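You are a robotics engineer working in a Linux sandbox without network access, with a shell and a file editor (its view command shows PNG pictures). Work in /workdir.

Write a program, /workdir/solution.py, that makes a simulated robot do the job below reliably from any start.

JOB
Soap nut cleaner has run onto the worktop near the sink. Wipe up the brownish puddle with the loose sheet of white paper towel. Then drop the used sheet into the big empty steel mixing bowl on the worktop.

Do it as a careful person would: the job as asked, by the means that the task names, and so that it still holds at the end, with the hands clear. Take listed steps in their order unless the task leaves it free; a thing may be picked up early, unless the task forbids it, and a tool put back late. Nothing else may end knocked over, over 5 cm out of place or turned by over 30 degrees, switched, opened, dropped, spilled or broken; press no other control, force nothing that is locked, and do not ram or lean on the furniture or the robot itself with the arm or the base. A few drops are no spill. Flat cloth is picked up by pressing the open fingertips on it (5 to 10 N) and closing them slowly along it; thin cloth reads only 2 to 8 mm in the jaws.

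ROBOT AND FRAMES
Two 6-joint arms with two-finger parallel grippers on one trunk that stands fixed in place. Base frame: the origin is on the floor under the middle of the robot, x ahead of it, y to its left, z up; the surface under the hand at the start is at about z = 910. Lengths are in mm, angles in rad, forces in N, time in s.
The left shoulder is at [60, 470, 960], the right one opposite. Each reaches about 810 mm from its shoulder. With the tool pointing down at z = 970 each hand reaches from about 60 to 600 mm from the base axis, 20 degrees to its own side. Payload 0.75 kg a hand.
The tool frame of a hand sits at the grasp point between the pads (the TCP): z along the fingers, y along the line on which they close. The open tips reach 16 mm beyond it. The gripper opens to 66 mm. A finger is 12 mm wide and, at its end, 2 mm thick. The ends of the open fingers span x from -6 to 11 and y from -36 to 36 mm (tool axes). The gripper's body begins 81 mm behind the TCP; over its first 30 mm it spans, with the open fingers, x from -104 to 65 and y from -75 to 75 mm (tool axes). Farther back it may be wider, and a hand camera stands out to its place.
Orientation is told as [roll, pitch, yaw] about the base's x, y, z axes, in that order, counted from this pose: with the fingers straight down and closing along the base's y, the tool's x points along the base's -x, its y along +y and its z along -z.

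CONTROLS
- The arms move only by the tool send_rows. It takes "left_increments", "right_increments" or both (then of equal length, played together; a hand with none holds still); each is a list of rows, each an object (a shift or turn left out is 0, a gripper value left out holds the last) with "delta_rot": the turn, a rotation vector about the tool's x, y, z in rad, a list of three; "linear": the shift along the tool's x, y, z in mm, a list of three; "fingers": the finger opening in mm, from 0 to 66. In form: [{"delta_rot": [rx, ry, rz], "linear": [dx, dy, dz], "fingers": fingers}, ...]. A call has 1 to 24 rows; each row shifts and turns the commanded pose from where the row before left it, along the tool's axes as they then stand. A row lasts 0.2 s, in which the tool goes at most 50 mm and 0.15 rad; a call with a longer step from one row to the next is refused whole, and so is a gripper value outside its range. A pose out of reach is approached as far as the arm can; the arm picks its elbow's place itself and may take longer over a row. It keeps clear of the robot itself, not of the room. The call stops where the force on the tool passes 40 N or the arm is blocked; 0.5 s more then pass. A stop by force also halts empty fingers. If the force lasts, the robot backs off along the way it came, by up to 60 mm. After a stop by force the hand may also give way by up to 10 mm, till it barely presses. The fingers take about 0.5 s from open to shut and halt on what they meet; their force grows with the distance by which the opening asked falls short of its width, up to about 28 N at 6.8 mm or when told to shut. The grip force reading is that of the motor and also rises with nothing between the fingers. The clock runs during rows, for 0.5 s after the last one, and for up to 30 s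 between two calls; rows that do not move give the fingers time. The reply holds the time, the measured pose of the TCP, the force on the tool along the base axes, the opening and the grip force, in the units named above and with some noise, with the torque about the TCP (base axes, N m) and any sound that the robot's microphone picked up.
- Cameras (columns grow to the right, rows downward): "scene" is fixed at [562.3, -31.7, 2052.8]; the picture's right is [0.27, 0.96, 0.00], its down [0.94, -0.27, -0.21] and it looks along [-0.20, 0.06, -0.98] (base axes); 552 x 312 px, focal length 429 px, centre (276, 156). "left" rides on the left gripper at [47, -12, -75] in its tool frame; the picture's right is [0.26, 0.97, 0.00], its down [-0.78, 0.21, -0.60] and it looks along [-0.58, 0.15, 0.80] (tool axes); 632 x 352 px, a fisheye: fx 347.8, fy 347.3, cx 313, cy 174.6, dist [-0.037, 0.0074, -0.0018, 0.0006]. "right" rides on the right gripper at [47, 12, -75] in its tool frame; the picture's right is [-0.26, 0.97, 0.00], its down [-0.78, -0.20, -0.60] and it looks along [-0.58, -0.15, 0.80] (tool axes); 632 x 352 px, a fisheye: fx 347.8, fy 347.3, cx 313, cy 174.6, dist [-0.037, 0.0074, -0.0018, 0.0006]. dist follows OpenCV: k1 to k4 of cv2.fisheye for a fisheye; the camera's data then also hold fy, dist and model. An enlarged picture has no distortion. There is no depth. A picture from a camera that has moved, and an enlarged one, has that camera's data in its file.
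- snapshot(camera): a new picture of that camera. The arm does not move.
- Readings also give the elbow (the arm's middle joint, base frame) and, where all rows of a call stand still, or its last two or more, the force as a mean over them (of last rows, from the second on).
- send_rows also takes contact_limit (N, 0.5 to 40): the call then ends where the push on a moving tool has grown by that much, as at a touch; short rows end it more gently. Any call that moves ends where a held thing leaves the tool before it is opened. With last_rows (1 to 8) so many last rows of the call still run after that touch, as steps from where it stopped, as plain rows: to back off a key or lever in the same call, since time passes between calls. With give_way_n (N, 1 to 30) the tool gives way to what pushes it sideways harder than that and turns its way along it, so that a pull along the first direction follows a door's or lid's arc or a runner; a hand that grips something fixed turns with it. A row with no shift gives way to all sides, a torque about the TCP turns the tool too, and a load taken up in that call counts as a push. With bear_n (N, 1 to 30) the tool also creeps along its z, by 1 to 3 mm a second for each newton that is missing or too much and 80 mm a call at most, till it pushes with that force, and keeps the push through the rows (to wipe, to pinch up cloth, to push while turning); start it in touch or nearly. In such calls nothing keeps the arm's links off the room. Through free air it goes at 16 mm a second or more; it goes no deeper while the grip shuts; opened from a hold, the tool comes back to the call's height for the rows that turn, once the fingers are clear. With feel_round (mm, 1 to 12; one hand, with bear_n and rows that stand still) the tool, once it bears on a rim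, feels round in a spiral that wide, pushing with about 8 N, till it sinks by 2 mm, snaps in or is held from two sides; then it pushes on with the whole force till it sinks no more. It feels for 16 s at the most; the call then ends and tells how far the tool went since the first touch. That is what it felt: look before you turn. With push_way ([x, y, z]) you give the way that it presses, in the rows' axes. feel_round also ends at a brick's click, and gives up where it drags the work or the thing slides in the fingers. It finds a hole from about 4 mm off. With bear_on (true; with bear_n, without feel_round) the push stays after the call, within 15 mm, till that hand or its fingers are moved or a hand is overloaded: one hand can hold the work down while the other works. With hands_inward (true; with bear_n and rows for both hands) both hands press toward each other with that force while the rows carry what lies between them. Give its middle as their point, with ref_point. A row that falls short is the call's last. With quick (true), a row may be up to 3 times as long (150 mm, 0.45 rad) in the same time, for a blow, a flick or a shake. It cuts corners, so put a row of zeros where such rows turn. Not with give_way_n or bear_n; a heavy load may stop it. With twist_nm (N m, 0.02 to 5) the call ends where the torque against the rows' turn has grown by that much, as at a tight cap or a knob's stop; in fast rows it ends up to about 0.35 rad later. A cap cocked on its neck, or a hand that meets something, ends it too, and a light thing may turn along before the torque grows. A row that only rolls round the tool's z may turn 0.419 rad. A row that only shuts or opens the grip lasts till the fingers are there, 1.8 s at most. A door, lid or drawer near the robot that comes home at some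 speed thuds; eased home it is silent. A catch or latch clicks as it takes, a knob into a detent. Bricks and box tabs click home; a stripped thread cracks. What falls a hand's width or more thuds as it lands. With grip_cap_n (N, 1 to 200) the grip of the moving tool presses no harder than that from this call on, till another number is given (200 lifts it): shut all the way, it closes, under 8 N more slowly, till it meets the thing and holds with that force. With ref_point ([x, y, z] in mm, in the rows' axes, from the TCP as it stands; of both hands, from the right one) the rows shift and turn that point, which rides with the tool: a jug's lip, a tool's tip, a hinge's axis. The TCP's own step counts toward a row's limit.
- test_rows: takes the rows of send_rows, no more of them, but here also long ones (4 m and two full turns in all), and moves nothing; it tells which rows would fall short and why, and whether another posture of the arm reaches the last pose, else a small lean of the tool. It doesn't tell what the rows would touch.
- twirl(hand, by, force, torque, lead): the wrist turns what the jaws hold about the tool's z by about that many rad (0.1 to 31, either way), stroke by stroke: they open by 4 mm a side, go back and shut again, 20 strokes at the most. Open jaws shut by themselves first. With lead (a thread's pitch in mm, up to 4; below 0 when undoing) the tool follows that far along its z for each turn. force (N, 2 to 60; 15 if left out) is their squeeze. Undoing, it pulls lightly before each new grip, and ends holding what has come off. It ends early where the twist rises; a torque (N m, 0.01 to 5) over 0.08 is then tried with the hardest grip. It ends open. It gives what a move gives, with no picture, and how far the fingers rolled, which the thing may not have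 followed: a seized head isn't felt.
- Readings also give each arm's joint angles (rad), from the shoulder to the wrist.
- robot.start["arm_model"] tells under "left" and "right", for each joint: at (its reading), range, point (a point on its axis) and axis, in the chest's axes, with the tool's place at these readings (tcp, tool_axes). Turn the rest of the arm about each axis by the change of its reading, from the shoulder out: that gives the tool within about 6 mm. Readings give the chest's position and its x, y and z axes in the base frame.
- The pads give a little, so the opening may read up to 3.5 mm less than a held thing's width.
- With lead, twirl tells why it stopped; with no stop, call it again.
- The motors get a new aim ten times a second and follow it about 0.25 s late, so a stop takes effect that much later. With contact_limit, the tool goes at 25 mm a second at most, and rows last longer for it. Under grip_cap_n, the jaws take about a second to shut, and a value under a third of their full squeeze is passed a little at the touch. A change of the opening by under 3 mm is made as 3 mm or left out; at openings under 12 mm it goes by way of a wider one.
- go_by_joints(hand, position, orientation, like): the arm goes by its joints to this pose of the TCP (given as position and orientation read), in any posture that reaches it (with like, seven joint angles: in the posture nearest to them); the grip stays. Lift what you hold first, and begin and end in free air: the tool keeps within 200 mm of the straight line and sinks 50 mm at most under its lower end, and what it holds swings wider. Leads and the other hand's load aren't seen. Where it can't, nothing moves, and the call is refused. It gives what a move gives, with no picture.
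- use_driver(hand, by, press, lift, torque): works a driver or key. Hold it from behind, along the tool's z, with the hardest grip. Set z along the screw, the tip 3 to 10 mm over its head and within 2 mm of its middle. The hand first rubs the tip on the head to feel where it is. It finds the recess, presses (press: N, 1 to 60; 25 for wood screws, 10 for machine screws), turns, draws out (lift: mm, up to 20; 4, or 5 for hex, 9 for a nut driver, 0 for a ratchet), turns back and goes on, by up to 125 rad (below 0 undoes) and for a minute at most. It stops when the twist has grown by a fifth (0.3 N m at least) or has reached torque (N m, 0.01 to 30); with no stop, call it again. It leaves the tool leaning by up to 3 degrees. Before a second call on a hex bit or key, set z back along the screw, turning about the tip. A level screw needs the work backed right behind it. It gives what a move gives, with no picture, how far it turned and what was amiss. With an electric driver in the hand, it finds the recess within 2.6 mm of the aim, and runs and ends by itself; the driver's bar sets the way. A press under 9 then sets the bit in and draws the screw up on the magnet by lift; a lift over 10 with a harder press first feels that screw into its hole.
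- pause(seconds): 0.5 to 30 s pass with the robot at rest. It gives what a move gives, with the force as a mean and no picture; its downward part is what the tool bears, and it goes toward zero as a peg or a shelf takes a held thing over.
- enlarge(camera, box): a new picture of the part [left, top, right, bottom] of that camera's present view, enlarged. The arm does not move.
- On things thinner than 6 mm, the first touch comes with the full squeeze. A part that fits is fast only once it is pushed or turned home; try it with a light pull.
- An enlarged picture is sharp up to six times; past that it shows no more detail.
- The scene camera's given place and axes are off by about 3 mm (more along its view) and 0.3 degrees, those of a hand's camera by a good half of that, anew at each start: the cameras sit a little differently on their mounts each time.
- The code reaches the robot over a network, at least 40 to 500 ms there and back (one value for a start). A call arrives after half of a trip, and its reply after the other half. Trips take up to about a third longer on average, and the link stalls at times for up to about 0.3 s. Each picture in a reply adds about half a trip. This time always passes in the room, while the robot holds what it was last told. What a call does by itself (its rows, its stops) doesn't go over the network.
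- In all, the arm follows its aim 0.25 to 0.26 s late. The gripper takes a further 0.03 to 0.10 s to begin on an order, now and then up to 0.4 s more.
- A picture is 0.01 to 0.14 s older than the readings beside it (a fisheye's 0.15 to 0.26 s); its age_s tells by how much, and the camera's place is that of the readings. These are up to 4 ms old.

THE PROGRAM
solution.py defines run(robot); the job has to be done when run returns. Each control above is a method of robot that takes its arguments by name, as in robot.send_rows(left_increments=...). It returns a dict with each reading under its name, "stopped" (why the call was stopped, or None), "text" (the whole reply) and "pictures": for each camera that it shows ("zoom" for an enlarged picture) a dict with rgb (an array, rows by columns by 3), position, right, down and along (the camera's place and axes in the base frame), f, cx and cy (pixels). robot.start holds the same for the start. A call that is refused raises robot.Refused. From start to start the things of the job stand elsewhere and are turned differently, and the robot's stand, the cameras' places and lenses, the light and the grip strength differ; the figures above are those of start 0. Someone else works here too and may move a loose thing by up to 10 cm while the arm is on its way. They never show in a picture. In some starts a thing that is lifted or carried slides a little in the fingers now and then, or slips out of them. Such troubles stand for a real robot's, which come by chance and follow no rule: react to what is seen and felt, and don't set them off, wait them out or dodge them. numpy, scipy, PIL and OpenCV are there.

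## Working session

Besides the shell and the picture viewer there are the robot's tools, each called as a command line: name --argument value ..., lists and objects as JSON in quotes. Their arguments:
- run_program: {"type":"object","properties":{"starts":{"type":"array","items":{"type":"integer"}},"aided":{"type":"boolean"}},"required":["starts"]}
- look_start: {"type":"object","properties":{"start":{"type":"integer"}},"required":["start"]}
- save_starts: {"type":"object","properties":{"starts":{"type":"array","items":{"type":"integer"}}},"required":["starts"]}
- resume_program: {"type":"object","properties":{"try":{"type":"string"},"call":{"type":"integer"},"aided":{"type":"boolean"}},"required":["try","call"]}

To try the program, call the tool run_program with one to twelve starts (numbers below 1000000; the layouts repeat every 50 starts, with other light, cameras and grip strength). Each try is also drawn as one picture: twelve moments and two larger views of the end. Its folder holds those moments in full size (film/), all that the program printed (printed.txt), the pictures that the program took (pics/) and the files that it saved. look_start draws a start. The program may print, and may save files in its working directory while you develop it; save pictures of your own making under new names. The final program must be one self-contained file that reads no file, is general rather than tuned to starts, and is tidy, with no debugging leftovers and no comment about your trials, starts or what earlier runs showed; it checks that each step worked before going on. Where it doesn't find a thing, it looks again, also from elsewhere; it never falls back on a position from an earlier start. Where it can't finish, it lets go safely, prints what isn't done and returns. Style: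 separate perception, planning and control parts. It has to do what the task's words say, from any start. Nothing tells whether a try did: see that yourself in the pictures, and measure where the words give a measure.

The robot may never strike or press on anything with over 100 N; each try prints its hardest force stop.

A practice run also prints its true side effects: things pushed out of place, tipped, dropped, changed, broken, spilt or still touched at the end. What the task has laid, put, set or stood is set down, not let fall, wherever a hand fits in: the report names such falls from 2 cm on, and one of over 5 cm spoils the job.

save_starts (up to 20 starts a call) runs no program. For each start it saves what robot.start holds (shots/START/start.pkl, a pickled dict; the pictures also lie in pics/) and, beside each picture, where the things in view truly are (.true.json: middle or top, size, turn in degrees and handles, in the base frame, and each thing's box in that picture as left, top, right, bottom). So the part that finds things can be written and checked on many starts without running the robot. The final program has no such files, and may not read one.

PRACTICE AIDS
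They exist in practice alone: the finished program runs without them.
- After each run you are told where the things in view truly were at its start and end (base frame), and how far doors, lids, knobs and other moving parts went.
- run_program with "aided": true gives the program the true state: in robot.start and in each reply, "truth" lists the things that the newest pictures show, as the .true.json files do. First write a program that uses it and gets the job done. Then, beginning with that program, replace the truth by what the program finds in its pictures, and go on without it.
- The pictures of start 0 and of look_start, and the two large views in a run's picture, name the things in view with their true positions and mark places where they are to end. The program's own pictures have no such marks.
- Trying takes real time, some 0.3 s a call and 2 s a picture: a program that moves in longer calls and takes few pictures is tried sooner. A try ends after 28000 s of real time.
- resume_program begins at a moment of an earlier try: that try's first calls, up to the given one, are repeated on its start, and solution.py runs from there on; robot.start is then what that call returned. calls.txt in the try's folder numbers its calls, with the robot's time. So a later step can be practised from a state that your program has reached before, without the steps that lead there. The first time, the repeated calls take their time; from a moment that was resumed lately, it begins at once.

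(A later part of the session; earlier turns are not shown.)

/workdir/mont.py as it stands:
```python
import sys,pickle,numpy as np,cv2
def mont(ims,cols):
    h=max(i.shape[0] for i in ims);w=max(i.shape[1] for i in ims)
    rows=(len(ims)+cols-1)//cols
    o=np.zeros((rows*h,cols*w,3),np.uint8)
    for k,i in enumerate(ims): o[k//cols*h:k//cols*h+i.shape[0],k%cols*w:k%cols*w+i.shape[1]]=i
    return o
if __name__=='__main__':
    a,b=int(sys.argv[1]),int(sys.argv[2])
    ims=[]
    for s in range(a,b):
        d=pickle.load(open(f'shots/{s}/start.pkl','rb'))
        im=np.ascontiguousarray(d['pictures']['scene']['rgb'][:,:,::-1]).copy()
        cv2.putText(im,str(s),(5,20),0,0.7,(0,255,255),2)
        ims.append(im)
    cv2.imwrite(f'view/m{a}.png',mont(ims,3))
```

View /workdir/view/o0.png

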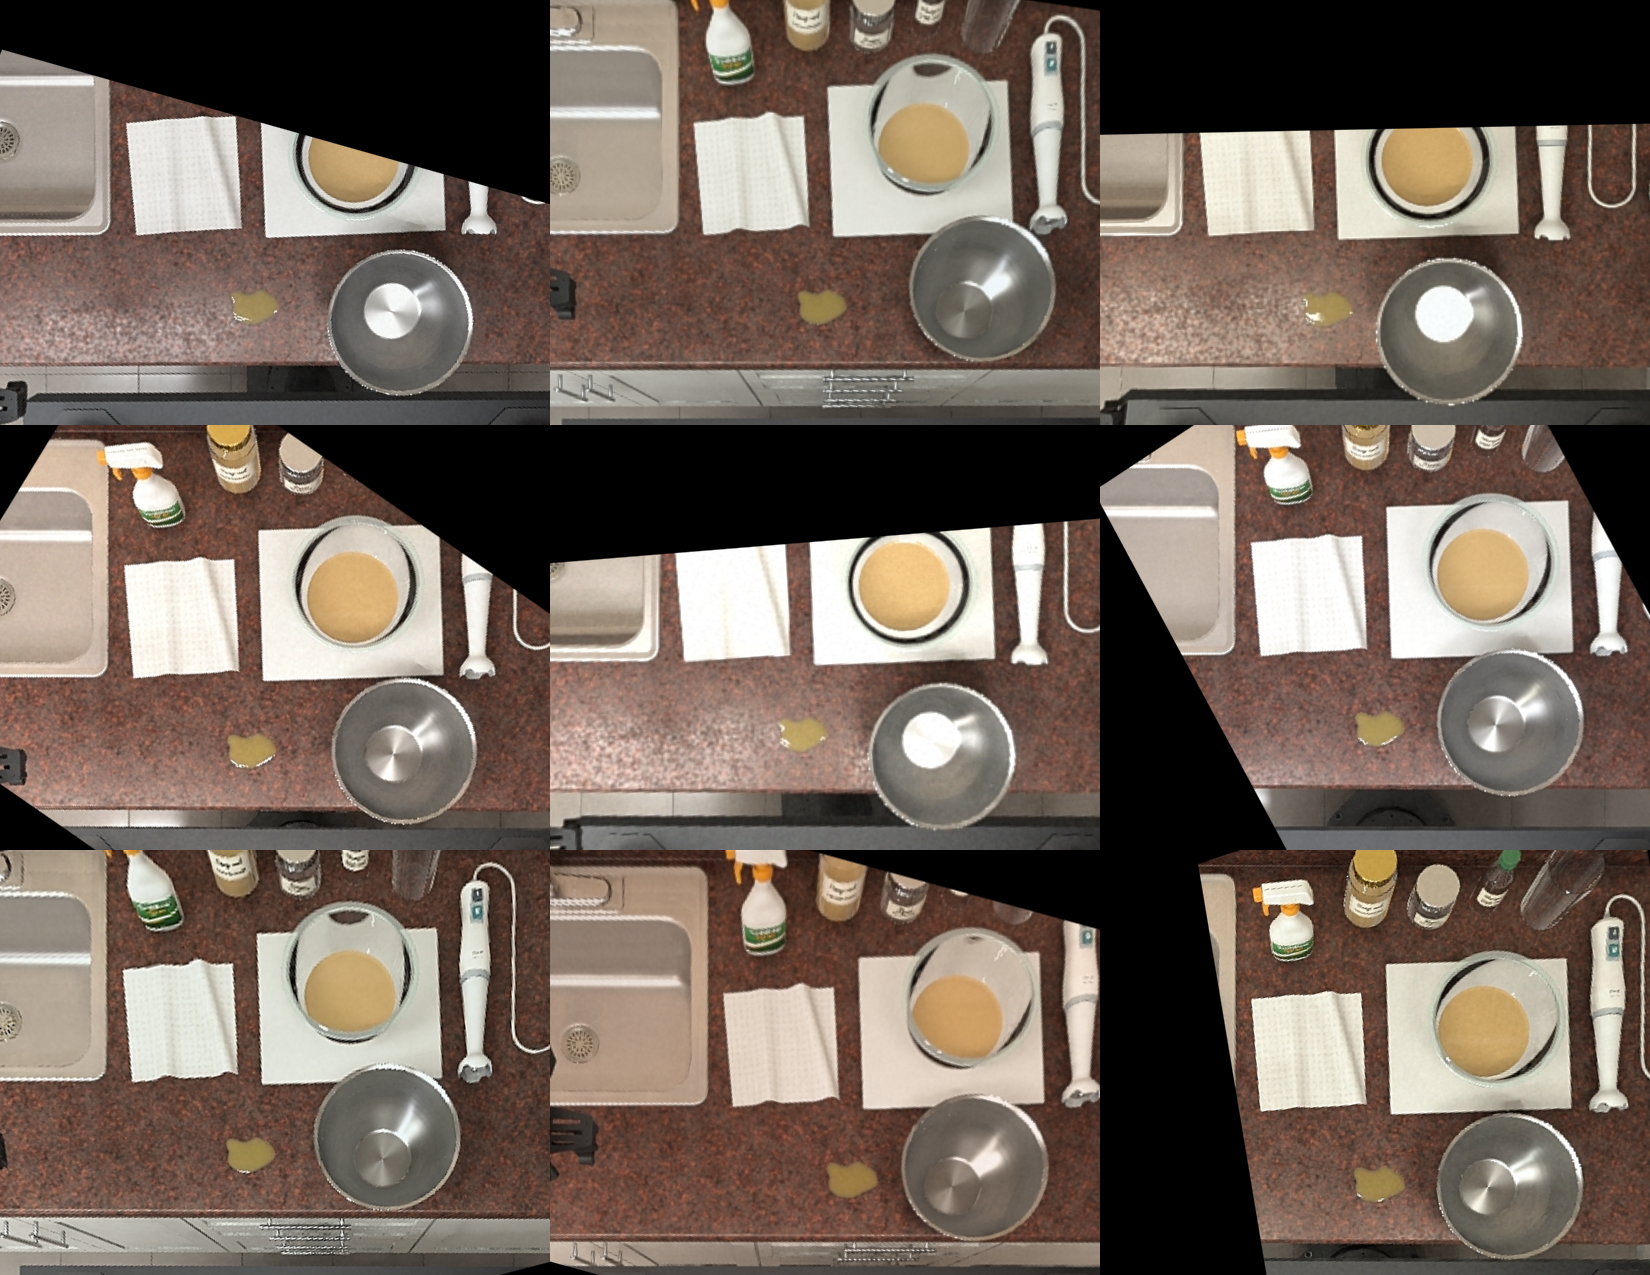

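```bash
cd /workdir; cat > kin.py <<'E'
import pickle,numpy as np
from scipy.spatial.transform import Rotation as Rot
d=pickle.load(open('shots/0/start.pkl','rb'))
m=d['arm_model']['left']
P=np.array(m['point'])
print(np.linalg.norm(P[3]-P[1]),np.linalg.norm(P[5]-P[3]),np.linalg.norm(np.array(m['tcp'])-P[5]))
for tilt in range(0,91,10):
    t=np.radians(tilt)
    print(tilt,[round(200*np.sin(t)+np.sqrt(600**2-(z+200*np.cos(t)-960)**2)) for z in (925,1000,1050,1100,1150,1200)])
for s in (12,):
    d=pickle.load(open(f'shots/{s}/start.pkl','rb'));print(d['text'])
E
python3 kin.py
python3 - <<'E'
import cv2,numpy as np
from mont import mont
ims=[cv2.imread(f'/workdir/shots/{s}/pics/000_{c}.png') for s,c in((12,'left'),(3,'left'),(2,'right'),(7,'left'))]
cv2.imwrite('/workdir/view/a.png',mont(ims,2))
im=cv2.imread('/workdir/shots/2/pics/000_scene.png')
cv2.imwrite('/workdir/view/b.png',cv2.resize(im,None,fx=3,fy=3,interpolation=cv2.INTER_CUBIC))
E
```

```text
305.8661308481212 300.0371976938859 199.70433145027178
0 [577, 550, 525, 494, 456, 408]
10 [612, 586, 562, 531, 493, 446]
20 [649, 623, 600, 571, 534, 489]
30 [684, 661, 639, 612, 578, 535]
40 [717, 697, 677, 652, 621, 582]
50 [746, 729, 712, 690, 662, 627]
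60 [770, 757, 742, 723, 698, 668]
70 [787, 778, 767, 751, 729, 703]
80 [797, 792, 784, 771, 753, 730]
90 [799, 799, 793, 783, 769, 750]
time: 0.0
left_position: [286.2, 209.7, 1221.9]
left_orientation: [0.005, 0.004, 0.0]
left_wrist_force: [0.7, 0.2, 0.4]
left_ft_torque: [-0.02, -0.03, -0.01]
left_gripper_width: 66.1
left_grip_force: 0.2
left_joint angles: [0.855, 0.14, 0.0, 0.817, 0.0, 2.192, 0.855]
left_elbow: [126.0, 393.9, 1249.0]
right_position: [300.7, -469.4, 1158.3]
right_orientation: [0.002, 0.005, -0.002]
right_wrist_force: [0.5, -0.1, 0.7]
right_ft_torque: [-0.04, 0.03, 0.0]
right_gripper_width: 66.1
right_grip_force: 0.1
right_joint angles: [0.0, -0.335, 0.0, 1.585, 0.002, 1.901, 0.002]
right_elbow: [16.9, -470.0, 1263.1]
chest position: [0.0, -0.0, 960.1]
chest axes: [[1.0, 0.0, 0.0], [0.0, 1.0, 0.0], [0.0, 0.0, 1.0]]
```

View /workdir/view/a.png

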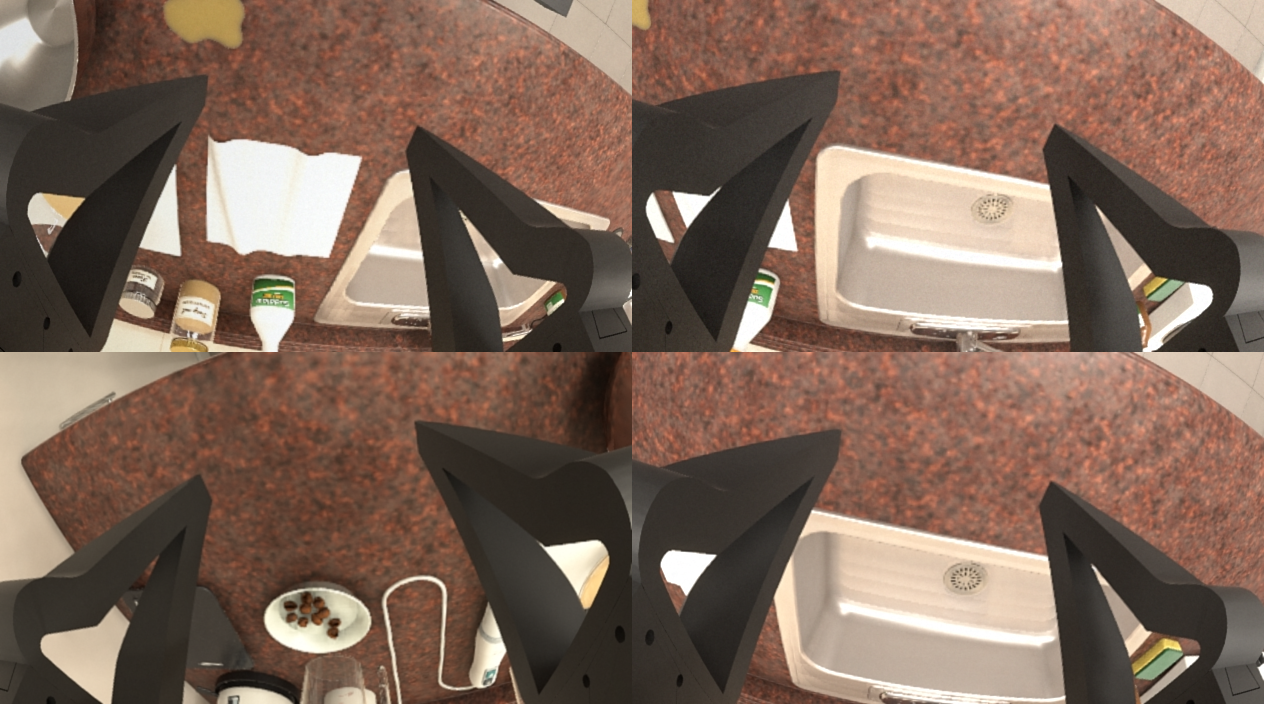

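View /workdir/view/b.png

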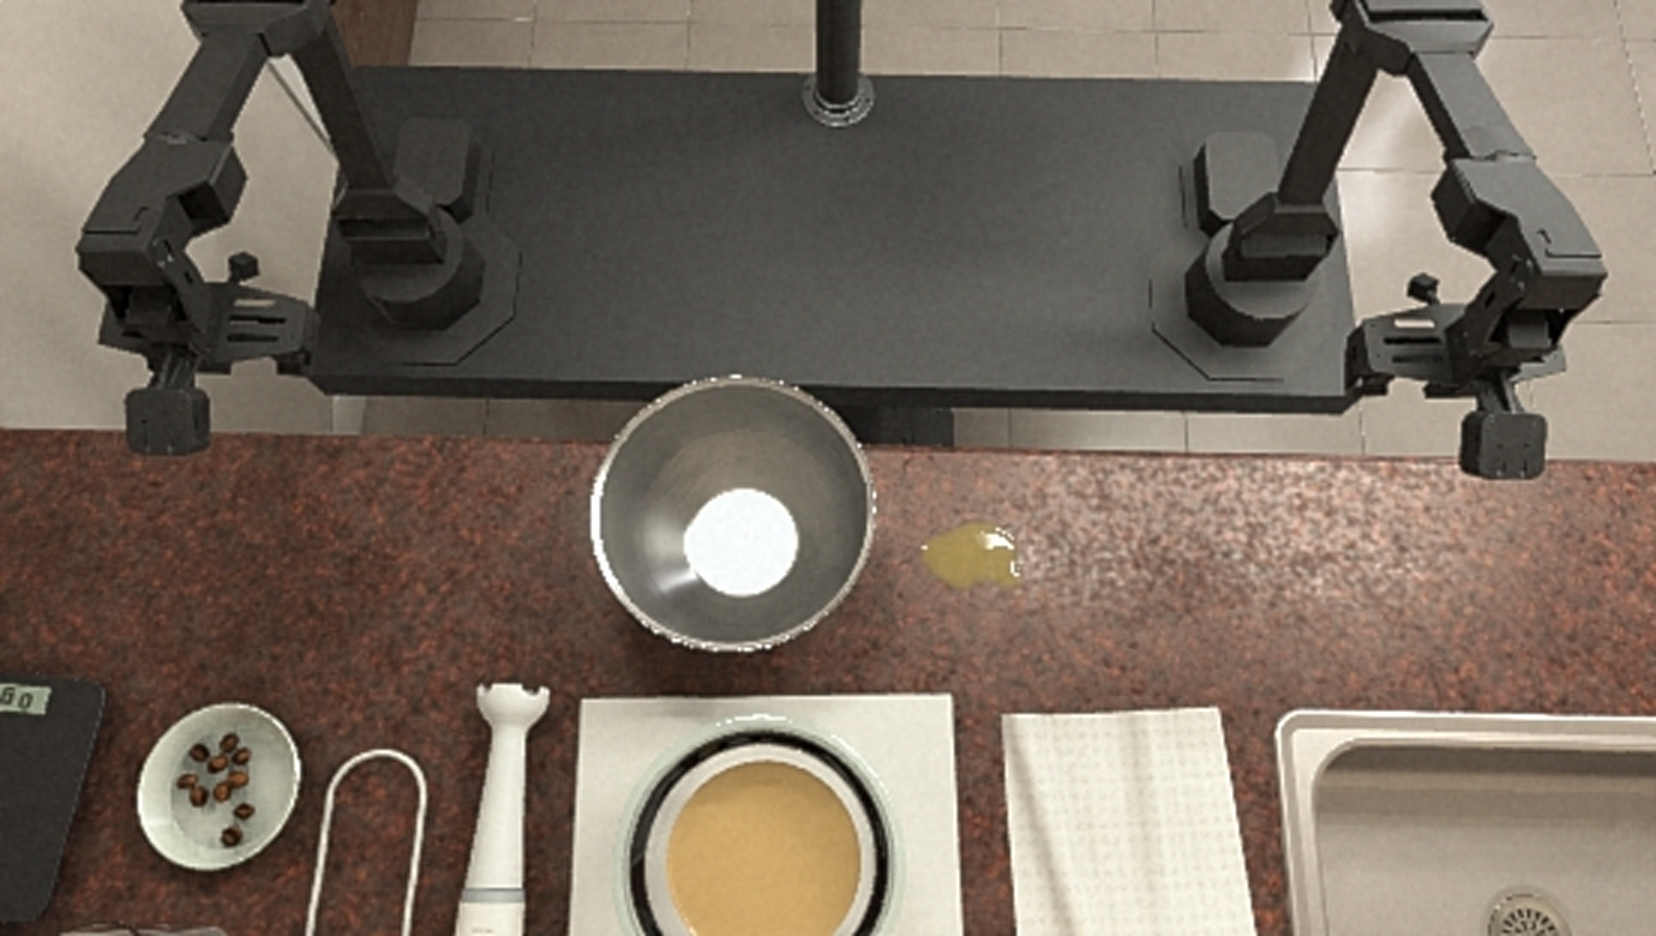

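```bash
cd /workdir; cat > lib0.py <<'E'
import numpy as np, cv2
from scipy.spatial.transform import Rotation as Rot
R0=np.diag([-1.,1.,-1.])
SH={'left':np.array([60,470,960.]),'right':np.array([60,-470,960.])}
def rpy(o): return Rot.from_euler('xyz',o).as_matrix()@R0
def att(head,tilt,spin=0): return Rot.from_euler('ZYZ',[head,-tilt,spin]).as_matrix()@R0
class Arm:
    def __init__(s,robot,side):
        s.r=robot;s.side=side;s.last=robot.start;s.sync()
    def meas(s): return np.array(s.last[s.side+'_position']),rpy(s.last[s.side+'_orientation'])
    def sync(s): s.p,s.R=s.meas()
    def head(s,p): d=np.array(p)-SH[s.side]; return np.arctan2(d[1],d[0])
    def rows(s,p,R,step=40,rs=0.12,start=None):
        p0,Ra=start or (s.p,s.R)
        rv=Rot.from_matrix(Ra.T@R).as_rotvec()
        n=int(max(1,np.ceil(np.linalg.norm(p-p0)/step),np.ceil(np.linalg.norm(rv)/rs)))
        out=[]
        for i in range(n):
            Ri=Ra@Rot.from_rotvec(rv*i/n).as_matrix()
            out.append({'delta_rot':(rv/n).tolist(),'linear':(Ri.T@(p-p0)/n).tolist()})
        return out
    def send(s,rows,tag='',**k):
        s.last=s.r.send_rows(**{s.side+'_increments':rows},**k)
        s.log(tag)
        return s.last
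    def log(s,tag):
        p,R=s.meas();l=s.last
        print(f"{tag:10s} t={l['time']} p={p} cmd={s.p.round(1)} dR={np.degrees(Rot.from_matrix(s.R.T@R).as_rotvec()).round(1)} F={l[s.side+'_wrist_force']} T={l[s.side+'_ft_torque']} w={l[s.side+'_gripper_width']} g={l[s.side+'_grip_force']} stop={l['stopped']} pics={list(l.get('pictures',{}))}")
    def go(s,p,R=None,tag='go',step=40,hold=0,**k):
        p=np.array(p,float);R=s.R if R is None else R
        rows=s.rows(p,R,step)+[{} for _ in range(hold)]
        s.p,s.R=p,R
        for i in range(0,len(rows),24):
            s.send(rows[i:i+24],tag,**k)
            if s.last['stopped']: s.sync();break
        return s.last
def thing(rep,name):
    for t in rep.get('truth',[]):
        if t['name']==name: return t
E
cat > solution.py <<'E'
import sys; sys.path.insert(0,'/workdir')
from lib0 import *
def run(robot):
    print(type(robot.start['truth']))
    tw=thing(robot.start,'paper towel'); c=np.array(tw['centre']); print(tw)
    a=Arm(robot,'left')
    g=c+[-20,0,0]
    R=att(a.head(g),np.radians(25))
    a.go([g[0]-40,g[1]+15,1040],R); print(a.last['text'])
    a.go([g[0],g[1],970],R,hold=3)
    robot.snapshot(camera='left');robot.snapshot(camera='scene')
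    a.go([g[0],g[1],905],R,step=5,contact_limit=6); print(a.last['text'])
    down=(R.T@[0,0,-1]).tolist()
    a.send([{}]*6,'bear',bear_n=7,push_way=down); print(a.last['text'])
    robot.snapshot(camera='left')
    a.send([{'fingers':float(w)} for w in np.linspace(62,0,16)]+[{}]*2,'close',bear_n=7,push_way=down); print(a.last['text'])
    robot.snapshot(camera='left');robot.snapshot(camera='scene')
    a.sync()
    a.go([g[0]-60,g[1],1080],R,step=20)
    r=robot.snapshot(camera='left');r=robot.snapshot(camera='scene');print(thing(r,'paper towel'))
    pu=np.array([385,90,0.])
    R=att(a.head(pu),np.radians(20))
    a.go([385,90,1080],R,step=25)
    r=robot.snapshot(camera='left');r=robot.snapshot(camera='scene');print(thing(r,'paper towel'))
    a.go([385,90,960],R,step=20)
    a.go([385,90,905],R,step=5,contact_limit=6)
    down=(R.T@[0,0,-1]).tolist()
    a.send([{}]*6,'bear',bear_n=5,push_way=down)
    r=robot.snapshot(camera='left');r=robot.snapshot(camera='scene');print(thing(r,'paper towel'))
    a.sync()
    a.go([385,200,1100],R,step=20)
    r=robot.snapshot(camera='left');r=robot.snapshot(camera='scene');print(thing(r,'paper towel'))
    print(r['truth'])
E
```

```text
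(no output)
```

run_program --starts '[0]' --aided true

```text
start 0: the program ran to its end; ended at 29 s after 24 calls; force stops 0; side effects: paper towel is still touched; picture: runs/002_start0/film.png
truly, at the start (base frame, mm): paper towel middle [655.0, 234.0, 914.0], its own corners [[535.0, 334.0, 910.0], [547.0, 123.0, 914.0], [772.0, 134.0, 911.0], [759.0, 353.0, 910.0]], 96% lying open; steel mixing bowl middle [380.0, -176.0, 972.0], turned 96.0 degrees; whipping disc middle [547.0, -343.0, 942.0], turned to -0.0 degrees (shut 0.0, open 360.0); soap nut middle [591.0, -615.0, 923.0], turned -90.0 degrees; soap nut middle [603.0, -602.0, 923.0], turned -90.0 degrees; soap nut middle [611.0, -623.0, 923.0], turned -90.0 degrees; blender foot middle [624.0, -343.0, 941.0], turned -90.0 degrees; soap nut middle [601.0, -641.0, 922.0], turned -90.0 degrees; soap nut middle [625.0, -600.0, 923.0], turned -90.0 degrees; soap nut dish middle [630.0, -610.0, 925.0], turned -90.0 degrees; soap nut middle [636.0, -613.0, 923.0], turned -90.0 degrees; soap nut middle [653.0, -591.0, 923.0], turned -90.0 degrees; soap nut middle [626.0, -648.0, 922.0], turned -90.0 degrees; soap nut middle [641.0, -634.0, 923.0], turned -90.0 degrees
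truly, at the end (base frame, mm): paper towel middle [389.0, 193.0, 1015.0], its own corners [[304.0, 276.0, 1003.0], [305.0, 175.0, 969.0], [416.0, 139.0, 927.0], [488.0, 198.0, 951.0]], 30% lying open; steel mixing bowl middle [380.0, -176.0, 972.0], turned 96.0 degrees; whipping disc middle [547.0, -343.0, 942.0], turned to -0.0 degrees (shut 0.0, open 360.0); soap nut middle [591.0, -615.0, 923.0], turned -90.0 degrees; soap nut middle [603.0, -602.0, 923.0], turned -90.0 degrees; top drawer middle [586.0, -5.0, 777.0], slid to 0.0 (shut 0.0, open 635.0); soap nut middle [611.0, -623.0, 923.0], turned -90.0 degrees; blender foot middle [624.0, -343.0, 941.0], turned -90.0 degrees; soap nut middle [601.0, -641.0, 922.0], turned -90.0 degrees; soap nut middle [625.0, -600.0, 923.0], turned -90.0 degrees; soap nut dish middle [630.0, -610.0, 925.0], turned -90.0 degrees; glass bowl middle [685.0, -100.0, 970.0], turned -90.0 degrees; soap nut middle [636.0, -613.0, 923.0], turned -90.0 degrees; soap nut middle [653.0, -591.0, 923.0], turned -90.0 degrees; soap nut middle [626.0, -648.0, 922.0], turned -90.0 degrees; soap nut middle [641.0, -634.0, 923.0], turned -90.0 degrees
truly, parts that move: whipping disc turns from 0 (shut) to 360 (open) degrees: -0 at the start, -0 to -0 on the way, -0 at the end; spray bottle trigger turns from 0 (shut) to 20 (open) degrees: -0 at the start, -0 to -0 on the way, -0 at the end; top drawer slides from 0 (shut) to 635 (open) mm: 0 at the start, 0 to 0 on the way, 0 at the end; second drawer slides from 0 (shut) to 635 (open) mm: 0 at the start, 0 to 0 on the way, 0 at the end
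ame': 'paper towel', 'centre': [389.0, 192.0, 1015.0], 'corners': [[502.0, 184.0, 1023.0], [306.0, 277.0, 1003.0], [305.0, 175.0, 969.0], [466.0, 145.0, 982.0]], 'top_z': 1067.0, 'own_corners': [[306.0, 277.0, 1003.0], [305.0, 175.0, 969.0], [415.0, 136.0, 927.0], [486.0, 194.0, 949.0]], 'lies_open': 0.3}, {'name': 'steel mixing bowl', 'centre': [380.0, -176.0, 972.0], 'size': [260.0, 256.0, 125.0], 'yaw': 96.0, 'tilt': 0, 'foot_top_z': [910.0, 1035.0]}, {'name': 'whipping disc', 'centre': [547.0, -343.0, 942.0], 'moves': 'turns', 'axis': [1.0, 0.0, -0.02], 'pivot': [536.0, -343.0, 942.0], 'now': -0.0, 'shut_open': [0.0, 360.0]}, {'name': 'soap nut', 'centre': [591.0, -615.0, 923.0], 'size': [16.0, 20.0, 15.0], 'yaw': -90.0, 'tilt': 0, 'foot_top_z': [915.0, 930.0]}, {'name': 'soap nut', 'centre': [603.0, -602.0, 923.0], 'size': [19.0, 18.0, 15.0], 'yaw': -90.0, 'tilt': 0, 'foot_top_z': [915.0, 930.0]}, {'name': 'top drawer', 'centre': [586.0, -5.0, 777.0], 'handles': [[268.0, -5.0, 797.0]], 'moves': 'slides', 'axis': [-1.0, 0.0, 0.0], 'now': 0.0, 'shut_open': [0.0, 635.0]}, {'name': 'soap nut', 'centre': [611.0, -623.0, 923.0], 'size': [18.0, 19.0, 16.0], 'yaw': -90.0, 'tilt': 0, 'foot_top_z': [915.0, 931.0]}, {'name': 'blender foot', 'centre': [624.0, -343.0, 941.0], 'size': [65.0, 65.0, 178.0], 'yaw': -90.0, 'tilt': 91, 'foot_top_z': [905.0, 977.0]}, {'name': 'soap nut', 'centre': [601.0, -641.0, 922.0], 'size': [19.0, 18.0, 15.0], 'yaw': -90.0, 'tilt': 0, 'foot_top_z': [915.0, 930.0]}, {'name': 'soap nut', 'centre': [625.0, -600.0, 923.0], 'size': [19.0, 17.0, 17.0], 'yaw': -90.0, 'tilt': 0, 'foot_top_z': [915.0, 932.0]}, {'name': 'soap nut dish', 'centre': [630.0, -610.0, 925.0], 'size': [148.0, 144.0, 30.0], 'yaw': -90.0, 'tilt': 0, 'foot_top_z': [910.0, 940.0]}, {'name':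 'glass bowl', 'centre': [685.0, -100.0, 970.0], 'size': [248.0, 248.0, 105.0], 'yaw': -90.0, 'tilt': 0, 'foot_top_z': [918.0, 1023.0]}, {'name': 'soap nut', 'centre': [636.0, -613.0, 923.0], 'size': [18.0, 21.0, 16.0], 'yaw': -90.0, 'tilt': 0, 'foot_top_z': [915.0, 931.0]}, {'name': 'soap nut', 'centre': [653.0, -591.0, 923.0], 'size': [21.0, 17.0, 15.0], 'yaw': -90.0, 'tilt': 0, 'foot_top_z': [915.0, 930.0]}, {'name': 'soap nut', 'centre': [626.0, -648.0, 922.0], 'size': [17.0, 14.0, 14.0], 'yaw': -90.0, 'tilt': 0, 'foot_top_z': [915.0, 929.0]}, {'name': 'soap nut', 'centre': [641.0, -634.0, 923.0], 'size': [17.0, 20.0, 15.0], 'yaw': -90.0, 'tilt': 0, 'foot_top_z': [915.0, 930.0]}]
```

```bash
cd /workdir; ls runs/002_start0 runs/002_start0/*/; cut -c1-420 runs/002_start0/printed.txt | grep -v '^right_\|^chest\|^left_[pogwf]'; cat runs/002_start0/calls.txt | cut -c1-150
```

```text
runs/002_start0:
calls.txt
film
film.png
pics
printed.txt
solution.py

runs/002_start0/film/:
00_0s.png
01_5s.png
02_13s.png
03_13s.png
04_13s.png
05_16s.png
06_19s.png
07_25s.png
08_25s.png
09_25s.png
10_29s.png
11_29s.png

runs/002_start0/pics/:
000_left.json
000_left.png
000_right.json
000_right.png
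000_scene.json
000_scene.png
003_left.json
003_left.png
004_scene.json
004_scene.png
007_left.json
007_left.png
010_left.json
010_left.png
011_scene.json
011_scene.png
013_left.json
013_left.png
014_scene.json
014_scene.png
016_left.json
016_left.png
017_scene.json
017_scene.png
022_left.json
022_left.png
023_scene.json
023_scene.png
025_left.json
025_left.png
026_scene.json
026_scene.png
<class 'list'>
{'name': 'paper towel', 'centre': [655.0, 234.0, 914.0], 'corners': [[772.0, 134.0, 911.0], [759.0, 353.0, 910.0], [535.0, 334.0, 910.0], [547.0, 123.0, 914.0]], 'top_z': 928.0, 'own_corners': [[535.0, 334.0, 910.0], [547.0, 123.0, 914.0], [772.0, 134.0, 911.0], [759.0, 353.0, 910.0]], 'lies_open': 0.96}
go         t=2.6 p=[ 592.4  253.8 1037.4] cmd=[ 595.  249. 1040.] dR=[-0.4  1.  -0.2] F=[-20.3, 8.9, -7.6] T=[0.2, 0.25, 0.04] w=66.0 g=0.0 stop=None pics=[]
time: 2.6
left_joint angles: [0.387, 0.494, 0.0, 0.998, -0.005, 1.232, 0.003]
left_elbow: [240.2, 396.0, 1195.8]
left joints allow a turn about the tool's z of: [2.967, -2.967]
go         t=4.4 p=[633.  236.9 966.5] cmd=[635. 234. 970.] dR=[-0.3  1.  -0.1] F=[-22.3, 9.4, -3.4] T=[0.19, 0.34, 0.01] w=66.0 g=0.1 stop=None pics=[]
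go         t=6.1 p=[634.8 236.1 969.8] cmd=[635. 234. 905.] dR=[-0.4  0.5 -0. ] F=[-22.8, 10.7, -6.7] T=[-0.2, -0.27, -0.01] w=66.0 g=0.0 stop=stopped in row 3 (left hand): the force on the tool changed by as much as was asked; the commanded pose now lies on the row's line, as far along as the tool got pics=[]
time: 6.1
left_joint angles: [0.387, 0.695, 0.0, 0.878, -0.007, 1.141, 0.0]
left_elbow: [279.9, 379.9, 1151.9]
left joints allow a turn about the tool's z of: [2.967, -2.967]
stopped in row 3 (left hand): the force on the tool changed by as much as was asked; the commanded pose now lies on the row's line, as far along as the tool got
bear       t=7.9 p=[636.6 235.5 960.9] cmd=[634.8 236.1 969.8] dR=[-0.1 -0.5  0.1] F=[5.3, -1.3, 7.2] T=[0.08, 0.35, 0.01] w=66.0 g=0.1 stop=None pics=[]
time: 7.9
left_mean force: [-5.86, 2.99, 1.99]
left_joint angles: [0.389, 0.698, 0.0, 0.902, -0.009, 1.107, 0.002]
left_elbow: [280.9, 379.9, 1150.9]
left joints allow a turn about the tool's z of: [2.967, -2.967]
close      t=12.9 p=[638.8 231.3 929.7] cmd=[634.8 236.1 969.8] dR=[ 0.3 -1.9  0. ] F=[20.1, -9.7, 13.6] T=[0.23, 0.31, 0.01] w=2.0 g=15.8 stop=None pics=[]
time: 12.9
left_mean force: [12.59, -5.58, 10.56]
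left_joint angles: [0.393, 0.707, 0.0, 1.002, -0.002, 0.974, 0.002]
left_elbow: [282.1, 377.8, 1150.1]
left joints allow a turn about the tool's z of: [2.967, -2.967]
go         t=15.7 p=[ 579.2  235.5 1045.6] cmd=[ 575.  234. 1080.] dR=[-0.1  4.3 -0. ] F=[0.4, 0.9, -9.2] T=[-0.19, -0.26, -0.04] w=1.8 g=15.4 stop=None pics=[]
{'name': 'paper towel', 'centre': [591.0, 239.0, 1000.0], 'corners': [[705.0, 171.0, 963.0], [676.0, 312.0, 933.0], [466.0, 294.0, 993.0], [485.0, 170.0, 966.0]], 'top_z': 1044.0, 'own_corners': [[466.0, 294.0, 993.0], [485.0, 170.0, 966.0], [705.0, 171.0, 963.0], [676.0, 312.0, 933.0]], 'lies_open': 0.62}
go         t=18.6 p=[ 390.1   89.7 1058. ] cmd=[ 385.   90. 1080.] dR=[ 0.1  3.5 -0.3] F=[10.1, -10.6, 0.3] T=[-0.19, -0.32, 0.01] w=1.8 g=15.7 stop=None pics=[]
{'name': 'paper towel', 'centre': [400.0, 90.0, 1010.0], 'corners': [[508.0, 116.0, 943.0], [313.0, 193.0, 1009.0], [274.0, 80.0, 983.0], [470.0, -15.0, 958.0]], 'top_z': 1061.0, 'own_corners': [[313.0, 193.0, 1009.0], [274.0, 80.0, 983.0], [470.0, -15.0, 958.0], [508.0, 116.0, 943.0]], 'lies_open': 0.58}
go         t=20.8 p=[384.7  94.7 957. ] cmd=[385.  90. 960.] dR=[ 0.1  1.7 -0.3] F=[4.1, -4.5, 6.4] T=[0.33, 0.13, -0.01] w=1.8 g=15.7 stop=None pics=[]
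go         t=23.2 p=[384.4  93.6 928.6] cmd=[385.  90. 905.] dR=[ 0.2  1.1 -0.3] F=[-3.7, 3.6, -2.9] T=[-0.23, -0.34, -0.06] w=1.8 g=15.6 stop=stopped in row 9 (left hand): the force on the tool changed by as much as was asked; the commanded pose now lies on the row's line, as far along as the tool got pics=[]
bear       t=25.0 p=[384.9  93.  928.4] cmd=[384.4  93.6 928.6] dR=[-0.  -0.4 -0.1] F=[0.1, 1.5, 7.8] T=[-0.22, -0.1, 0.01] w=1.8 g=15.6 stop=None pics=[]
{'name': 'paper towel', 'centre': [395.0, 90.0, 918.0], 'corners': [[527.0, 164.0, 910.0], [309.0, 196.0, 929.0], [257.0, 62.0, 910.0], [452.0, -50.0, 912.0]], 'top_z': 961.0, 'own_corners': [[309.0, 196.0, 929.0], [257.0, 62.0, 910.0], [452.0, -50.0, 912.0], [527.0, 164.0, 910.0]], 'lies_open': 0.83}
go         t=28.2 p=[ 385.7  196.2 1078.6] cmd=[ 385.  200. 1100.] dR=[0.5 3.  0. ] F=[-0.4, -0.4, -9.7] T=[-0.27, -0.2, 0.08] w=1.8 g=15.7 stop=None pics=[]
{'name': 'paper towel', 'centre': [389.0, 192.0, 1015.0], 'corners': [[502.0, 184.0, 1023.0], [306.0, 277.0, 1003.0], [305.0, 175.0, 969.0], [466.0, 145.0, 982.0]], 'top_z': 1067.0, 'own_corners': [[306.0, 277.0, 1003.0], [305.0, 175.0, 969.0], [415.0, 136.0, 927.0], [486.0, 194.0, 949.0]], 'lies_open': 0.3}
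[{'name': 'paper towel', 'centre': [389.0, 192.0, 1015.0], 'corners': [[502.0, 184.0, 1023.0], [306.0, 277.0, 1003.0], [305.0, 175.0, 969.0], [466.0, 145.0, 982.0]], 'top_z': 1067.0, 'own_corners': [[306.0, 277.0, 1003.0], [305.0, 175.0, 969.0], [415.0, 136.0, 927.0], [486.0, 194.0, 949.0]], 'lies_open': 0.3}, {'name': 'steel mixing bowl', 'centre': [380.0, -176.0, 972.0], 'size': [260.0, 256.0, 125.0], 'yaw': 96.0, 
1 2.6 s send_rows
2 4.4 s send_rows
3 4.5 s snapshot
4 4.7 s snapshot
5 6.1 s send_rows
6 7.9 s send_rows
7 8.0 s snapshot
8 12.9 s send_rows
9 13.0 s snapshot
10 13.2 s snapshot
11 15.7 s send_rows
12 15.8 s snapshot
13 16.0 s snapshot
14 18.6 s send_rows
15 18.8 s snapshot
16 18.9 s snapshot
17 20.8 s send_rows
18 23.2 s send_rows
19 25.0 s send_rows
20 25.1 s snapshot
21 25.3 s snapshot
22 28.2 s send_rows
23 28.3 s snapshot
24 28.5 s snapshot
```

View /workdir/runs/002_start0/film.png

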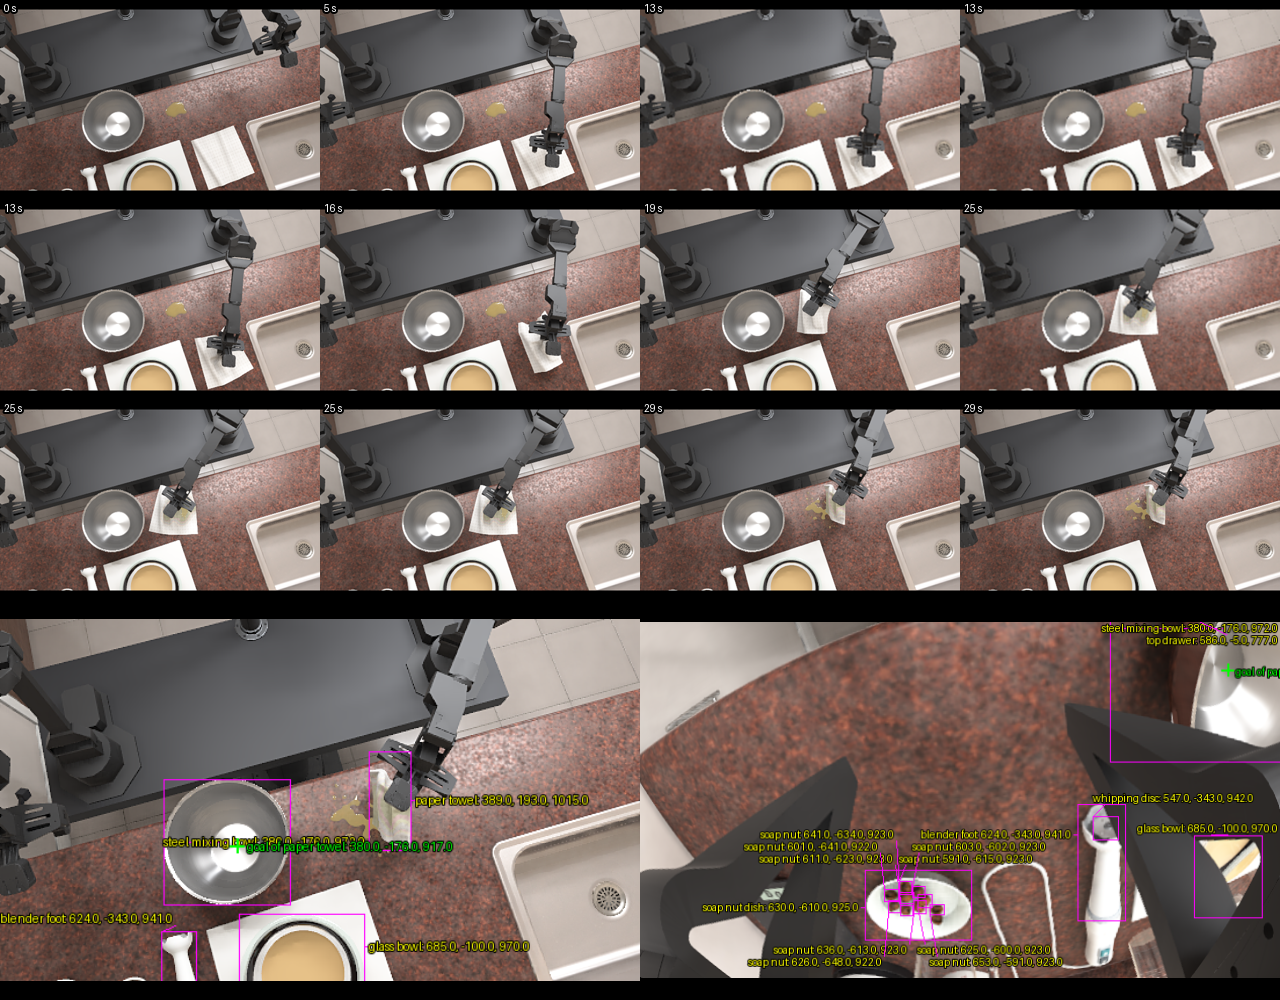

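```bash
cd /workdir; cat > mp.py <<'E'
import sys,glob,cv2
from mont import mont
run=sys.argv[1];pat=sys.argv[2];cols=int(sys.argv[3]) if len(sys.argv)>3 else 3
fs=sorted(glob.glob(f'runs/{run}*/{pat}'))
if len(sys.argv)>4: fs=fs[int(sys.argv[4]):int(sys.argv[5])]
ims=[]
for f in fs:
    im=cv2.imread(f)
    if im.shape[1]>640: im=cv2.resize(im,None,fx=640/im.shape[1],fy=640/im.shape[1],interpolation=cv2.INTER_AREA)
    cv2.putText(im,f.split('/')[1]+' '+f.split('/')[-1][:-4],(5,18),0,0.55,(0,255,255),2);ims.append(im)
cv2.imwrite('view/a.png',mont(ims,cols));print(len(fs))
E
python3 mp.py 002 'pics/*.png' 3 3 15
```

```text
12
```

View /workdir/view/a.png

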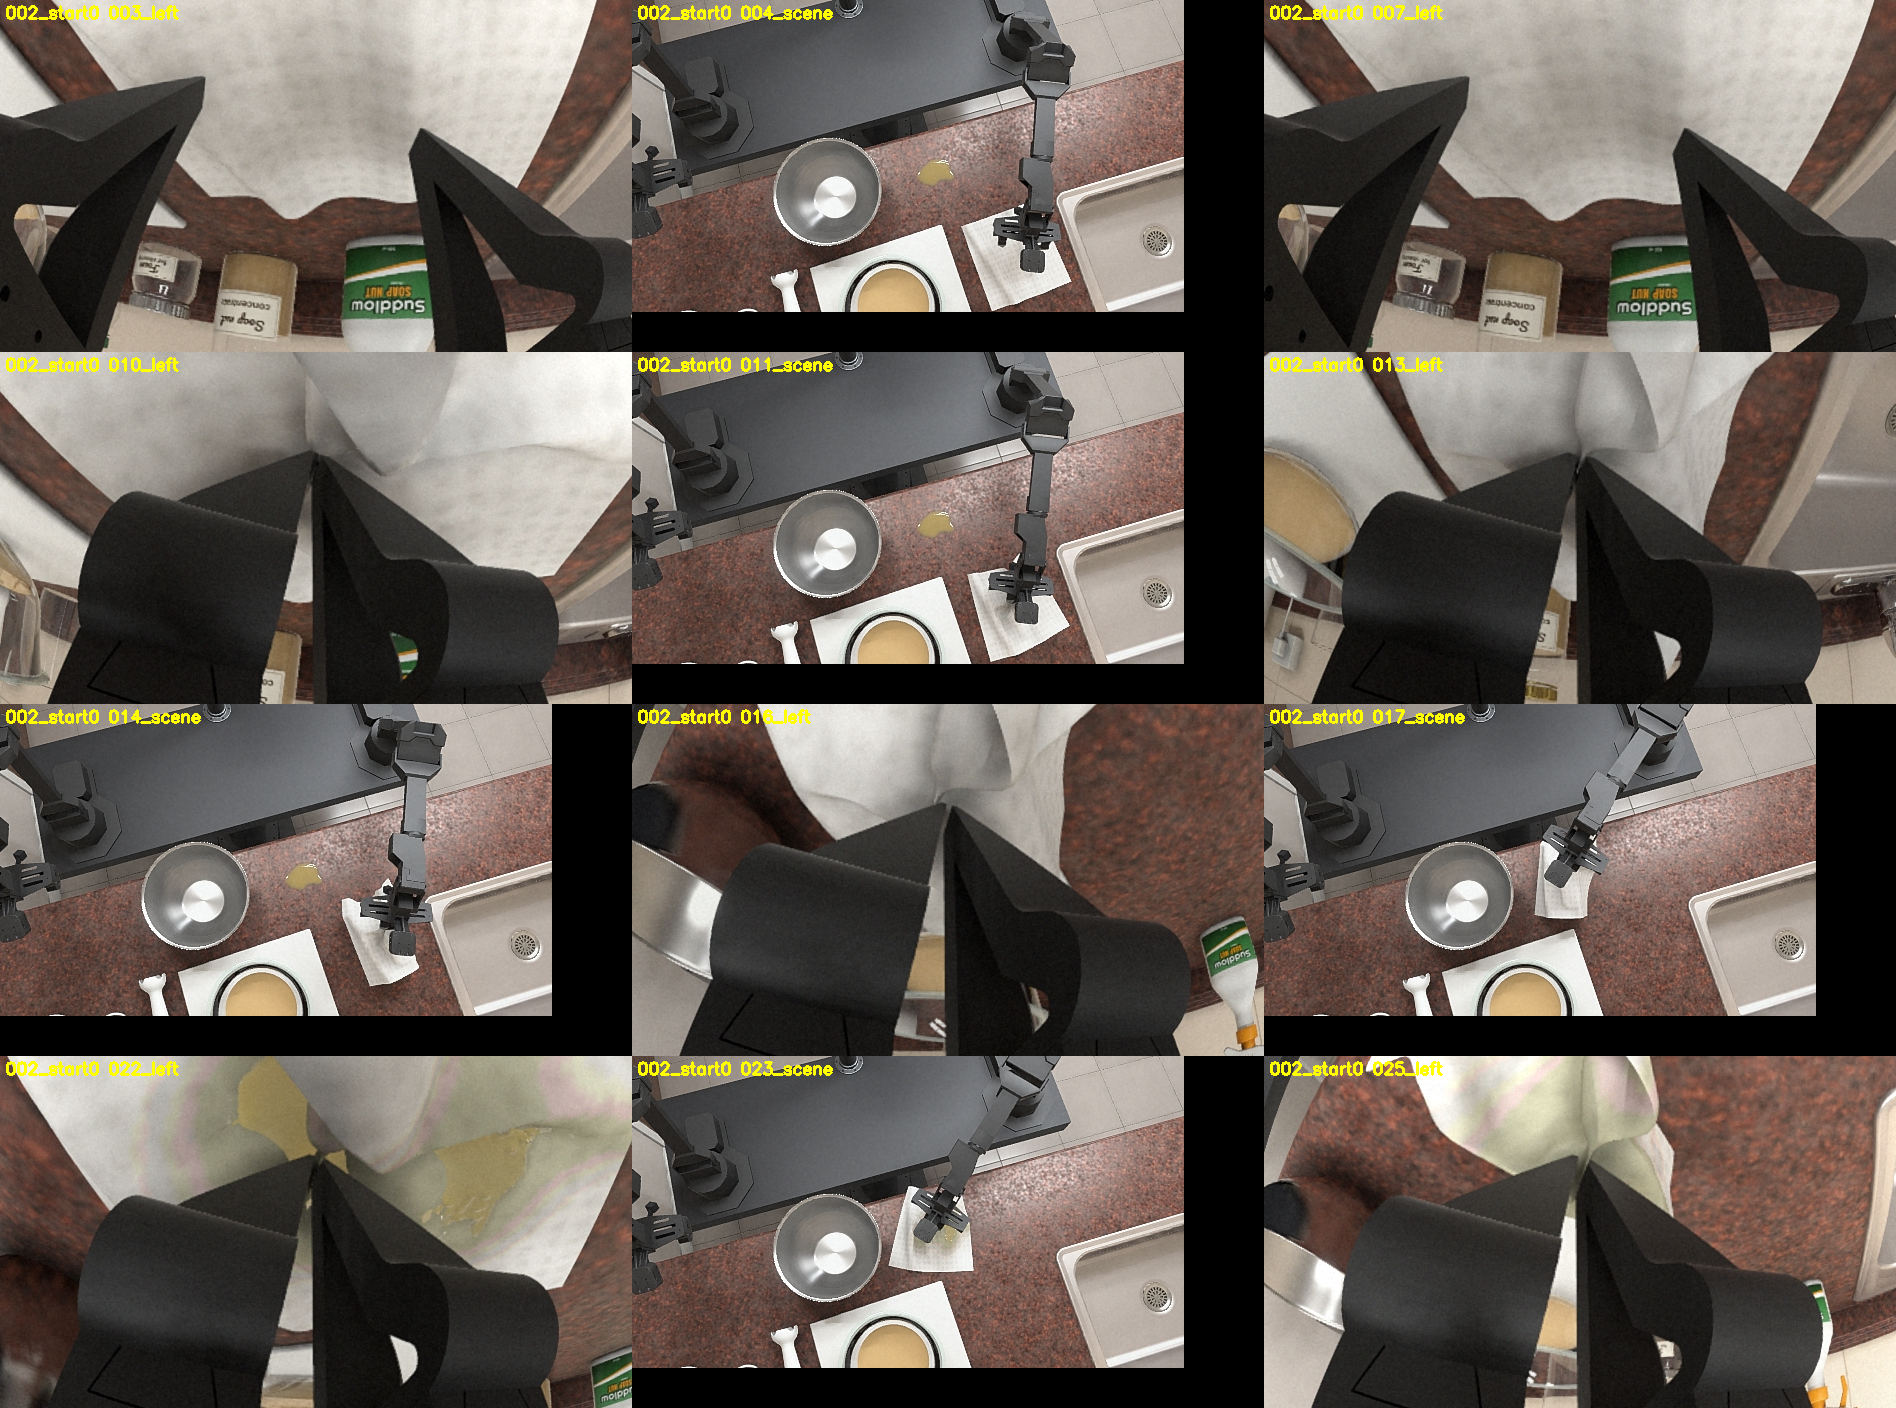

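```bash
cd /workdir; cat > solution.py <<'E'
import sys; sys.path.insert(0,'/workdir')
from lib0 import *
def ori(R): return Rot.from_matrix(R@R0.T).as_euler('xyz').tolist()
def joints(a,p,R):
    a.last=a.r.go_by_joints(hand=a.side,position=list(map(float,p)),orientation=ori(R),like=a.last[a.side+'_joint angles']);a.p=np.array(p,float);a.R=R;a.log('joints')
def zoom(robot):
    r=robot.enlarge(camera='scene',box=[250,130,380,215]);print({k:v for k,v in r['pictures']['zoom'].items() if k!='rgb'},r['pictures']['zoom']['rgb'].shape,r['time']);print(thing(r,'paper towel'))
def run(robot):
    a=Arm(robot,'left')
    pu=np.array([385,90,0.])
    R=att(a.head(pu),np.radians(20))
    down=(R.T@[0,0,-1]).tolist()
    joints(a,[385,260,1100],R)
    zoom(robot)
    for rep in range(2):
        a.go([385,100,1080],R,step=25)
        a.go([385,100,940],R,step=20)
        a.send([{}]*10,'bear',bear_n=5,push_way=down)
        def path(pts,step=10):
            rows=[];q=np.array([385.,100.])
            for p in pts:
                d=np.array(p)-q;n=int(np.ceil(np.linalg.norm(d)/step));q=np.array(p,float)
                rows+=[{'linear':(R.T@np.r_[d/n,0]).tolist()}]*n
            return rows
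        rows=path([(415,100),(415,60),(385,50),(355,60),(355,130),(415,130),(385,90),(385,100)])
        for i in range(0,len(rows),12):
            a.send(rows[i:i+12],'wipe',bear_n=5,push_way=down)
            robot.snapshot(camera='left')
        a.p[2]=920
        a.go([385,100,1080],R,step=20)
        joints(a,[385,260,1100],R)
        zoom(robot)
    print(robot.test_rows(left_increments=a.rows(np.array([380,-150,1150.]),att(a.head([380,-150,0]),np.radians(70)),step=200,rs=1))['text'])
E
```

```text
(no output)
```

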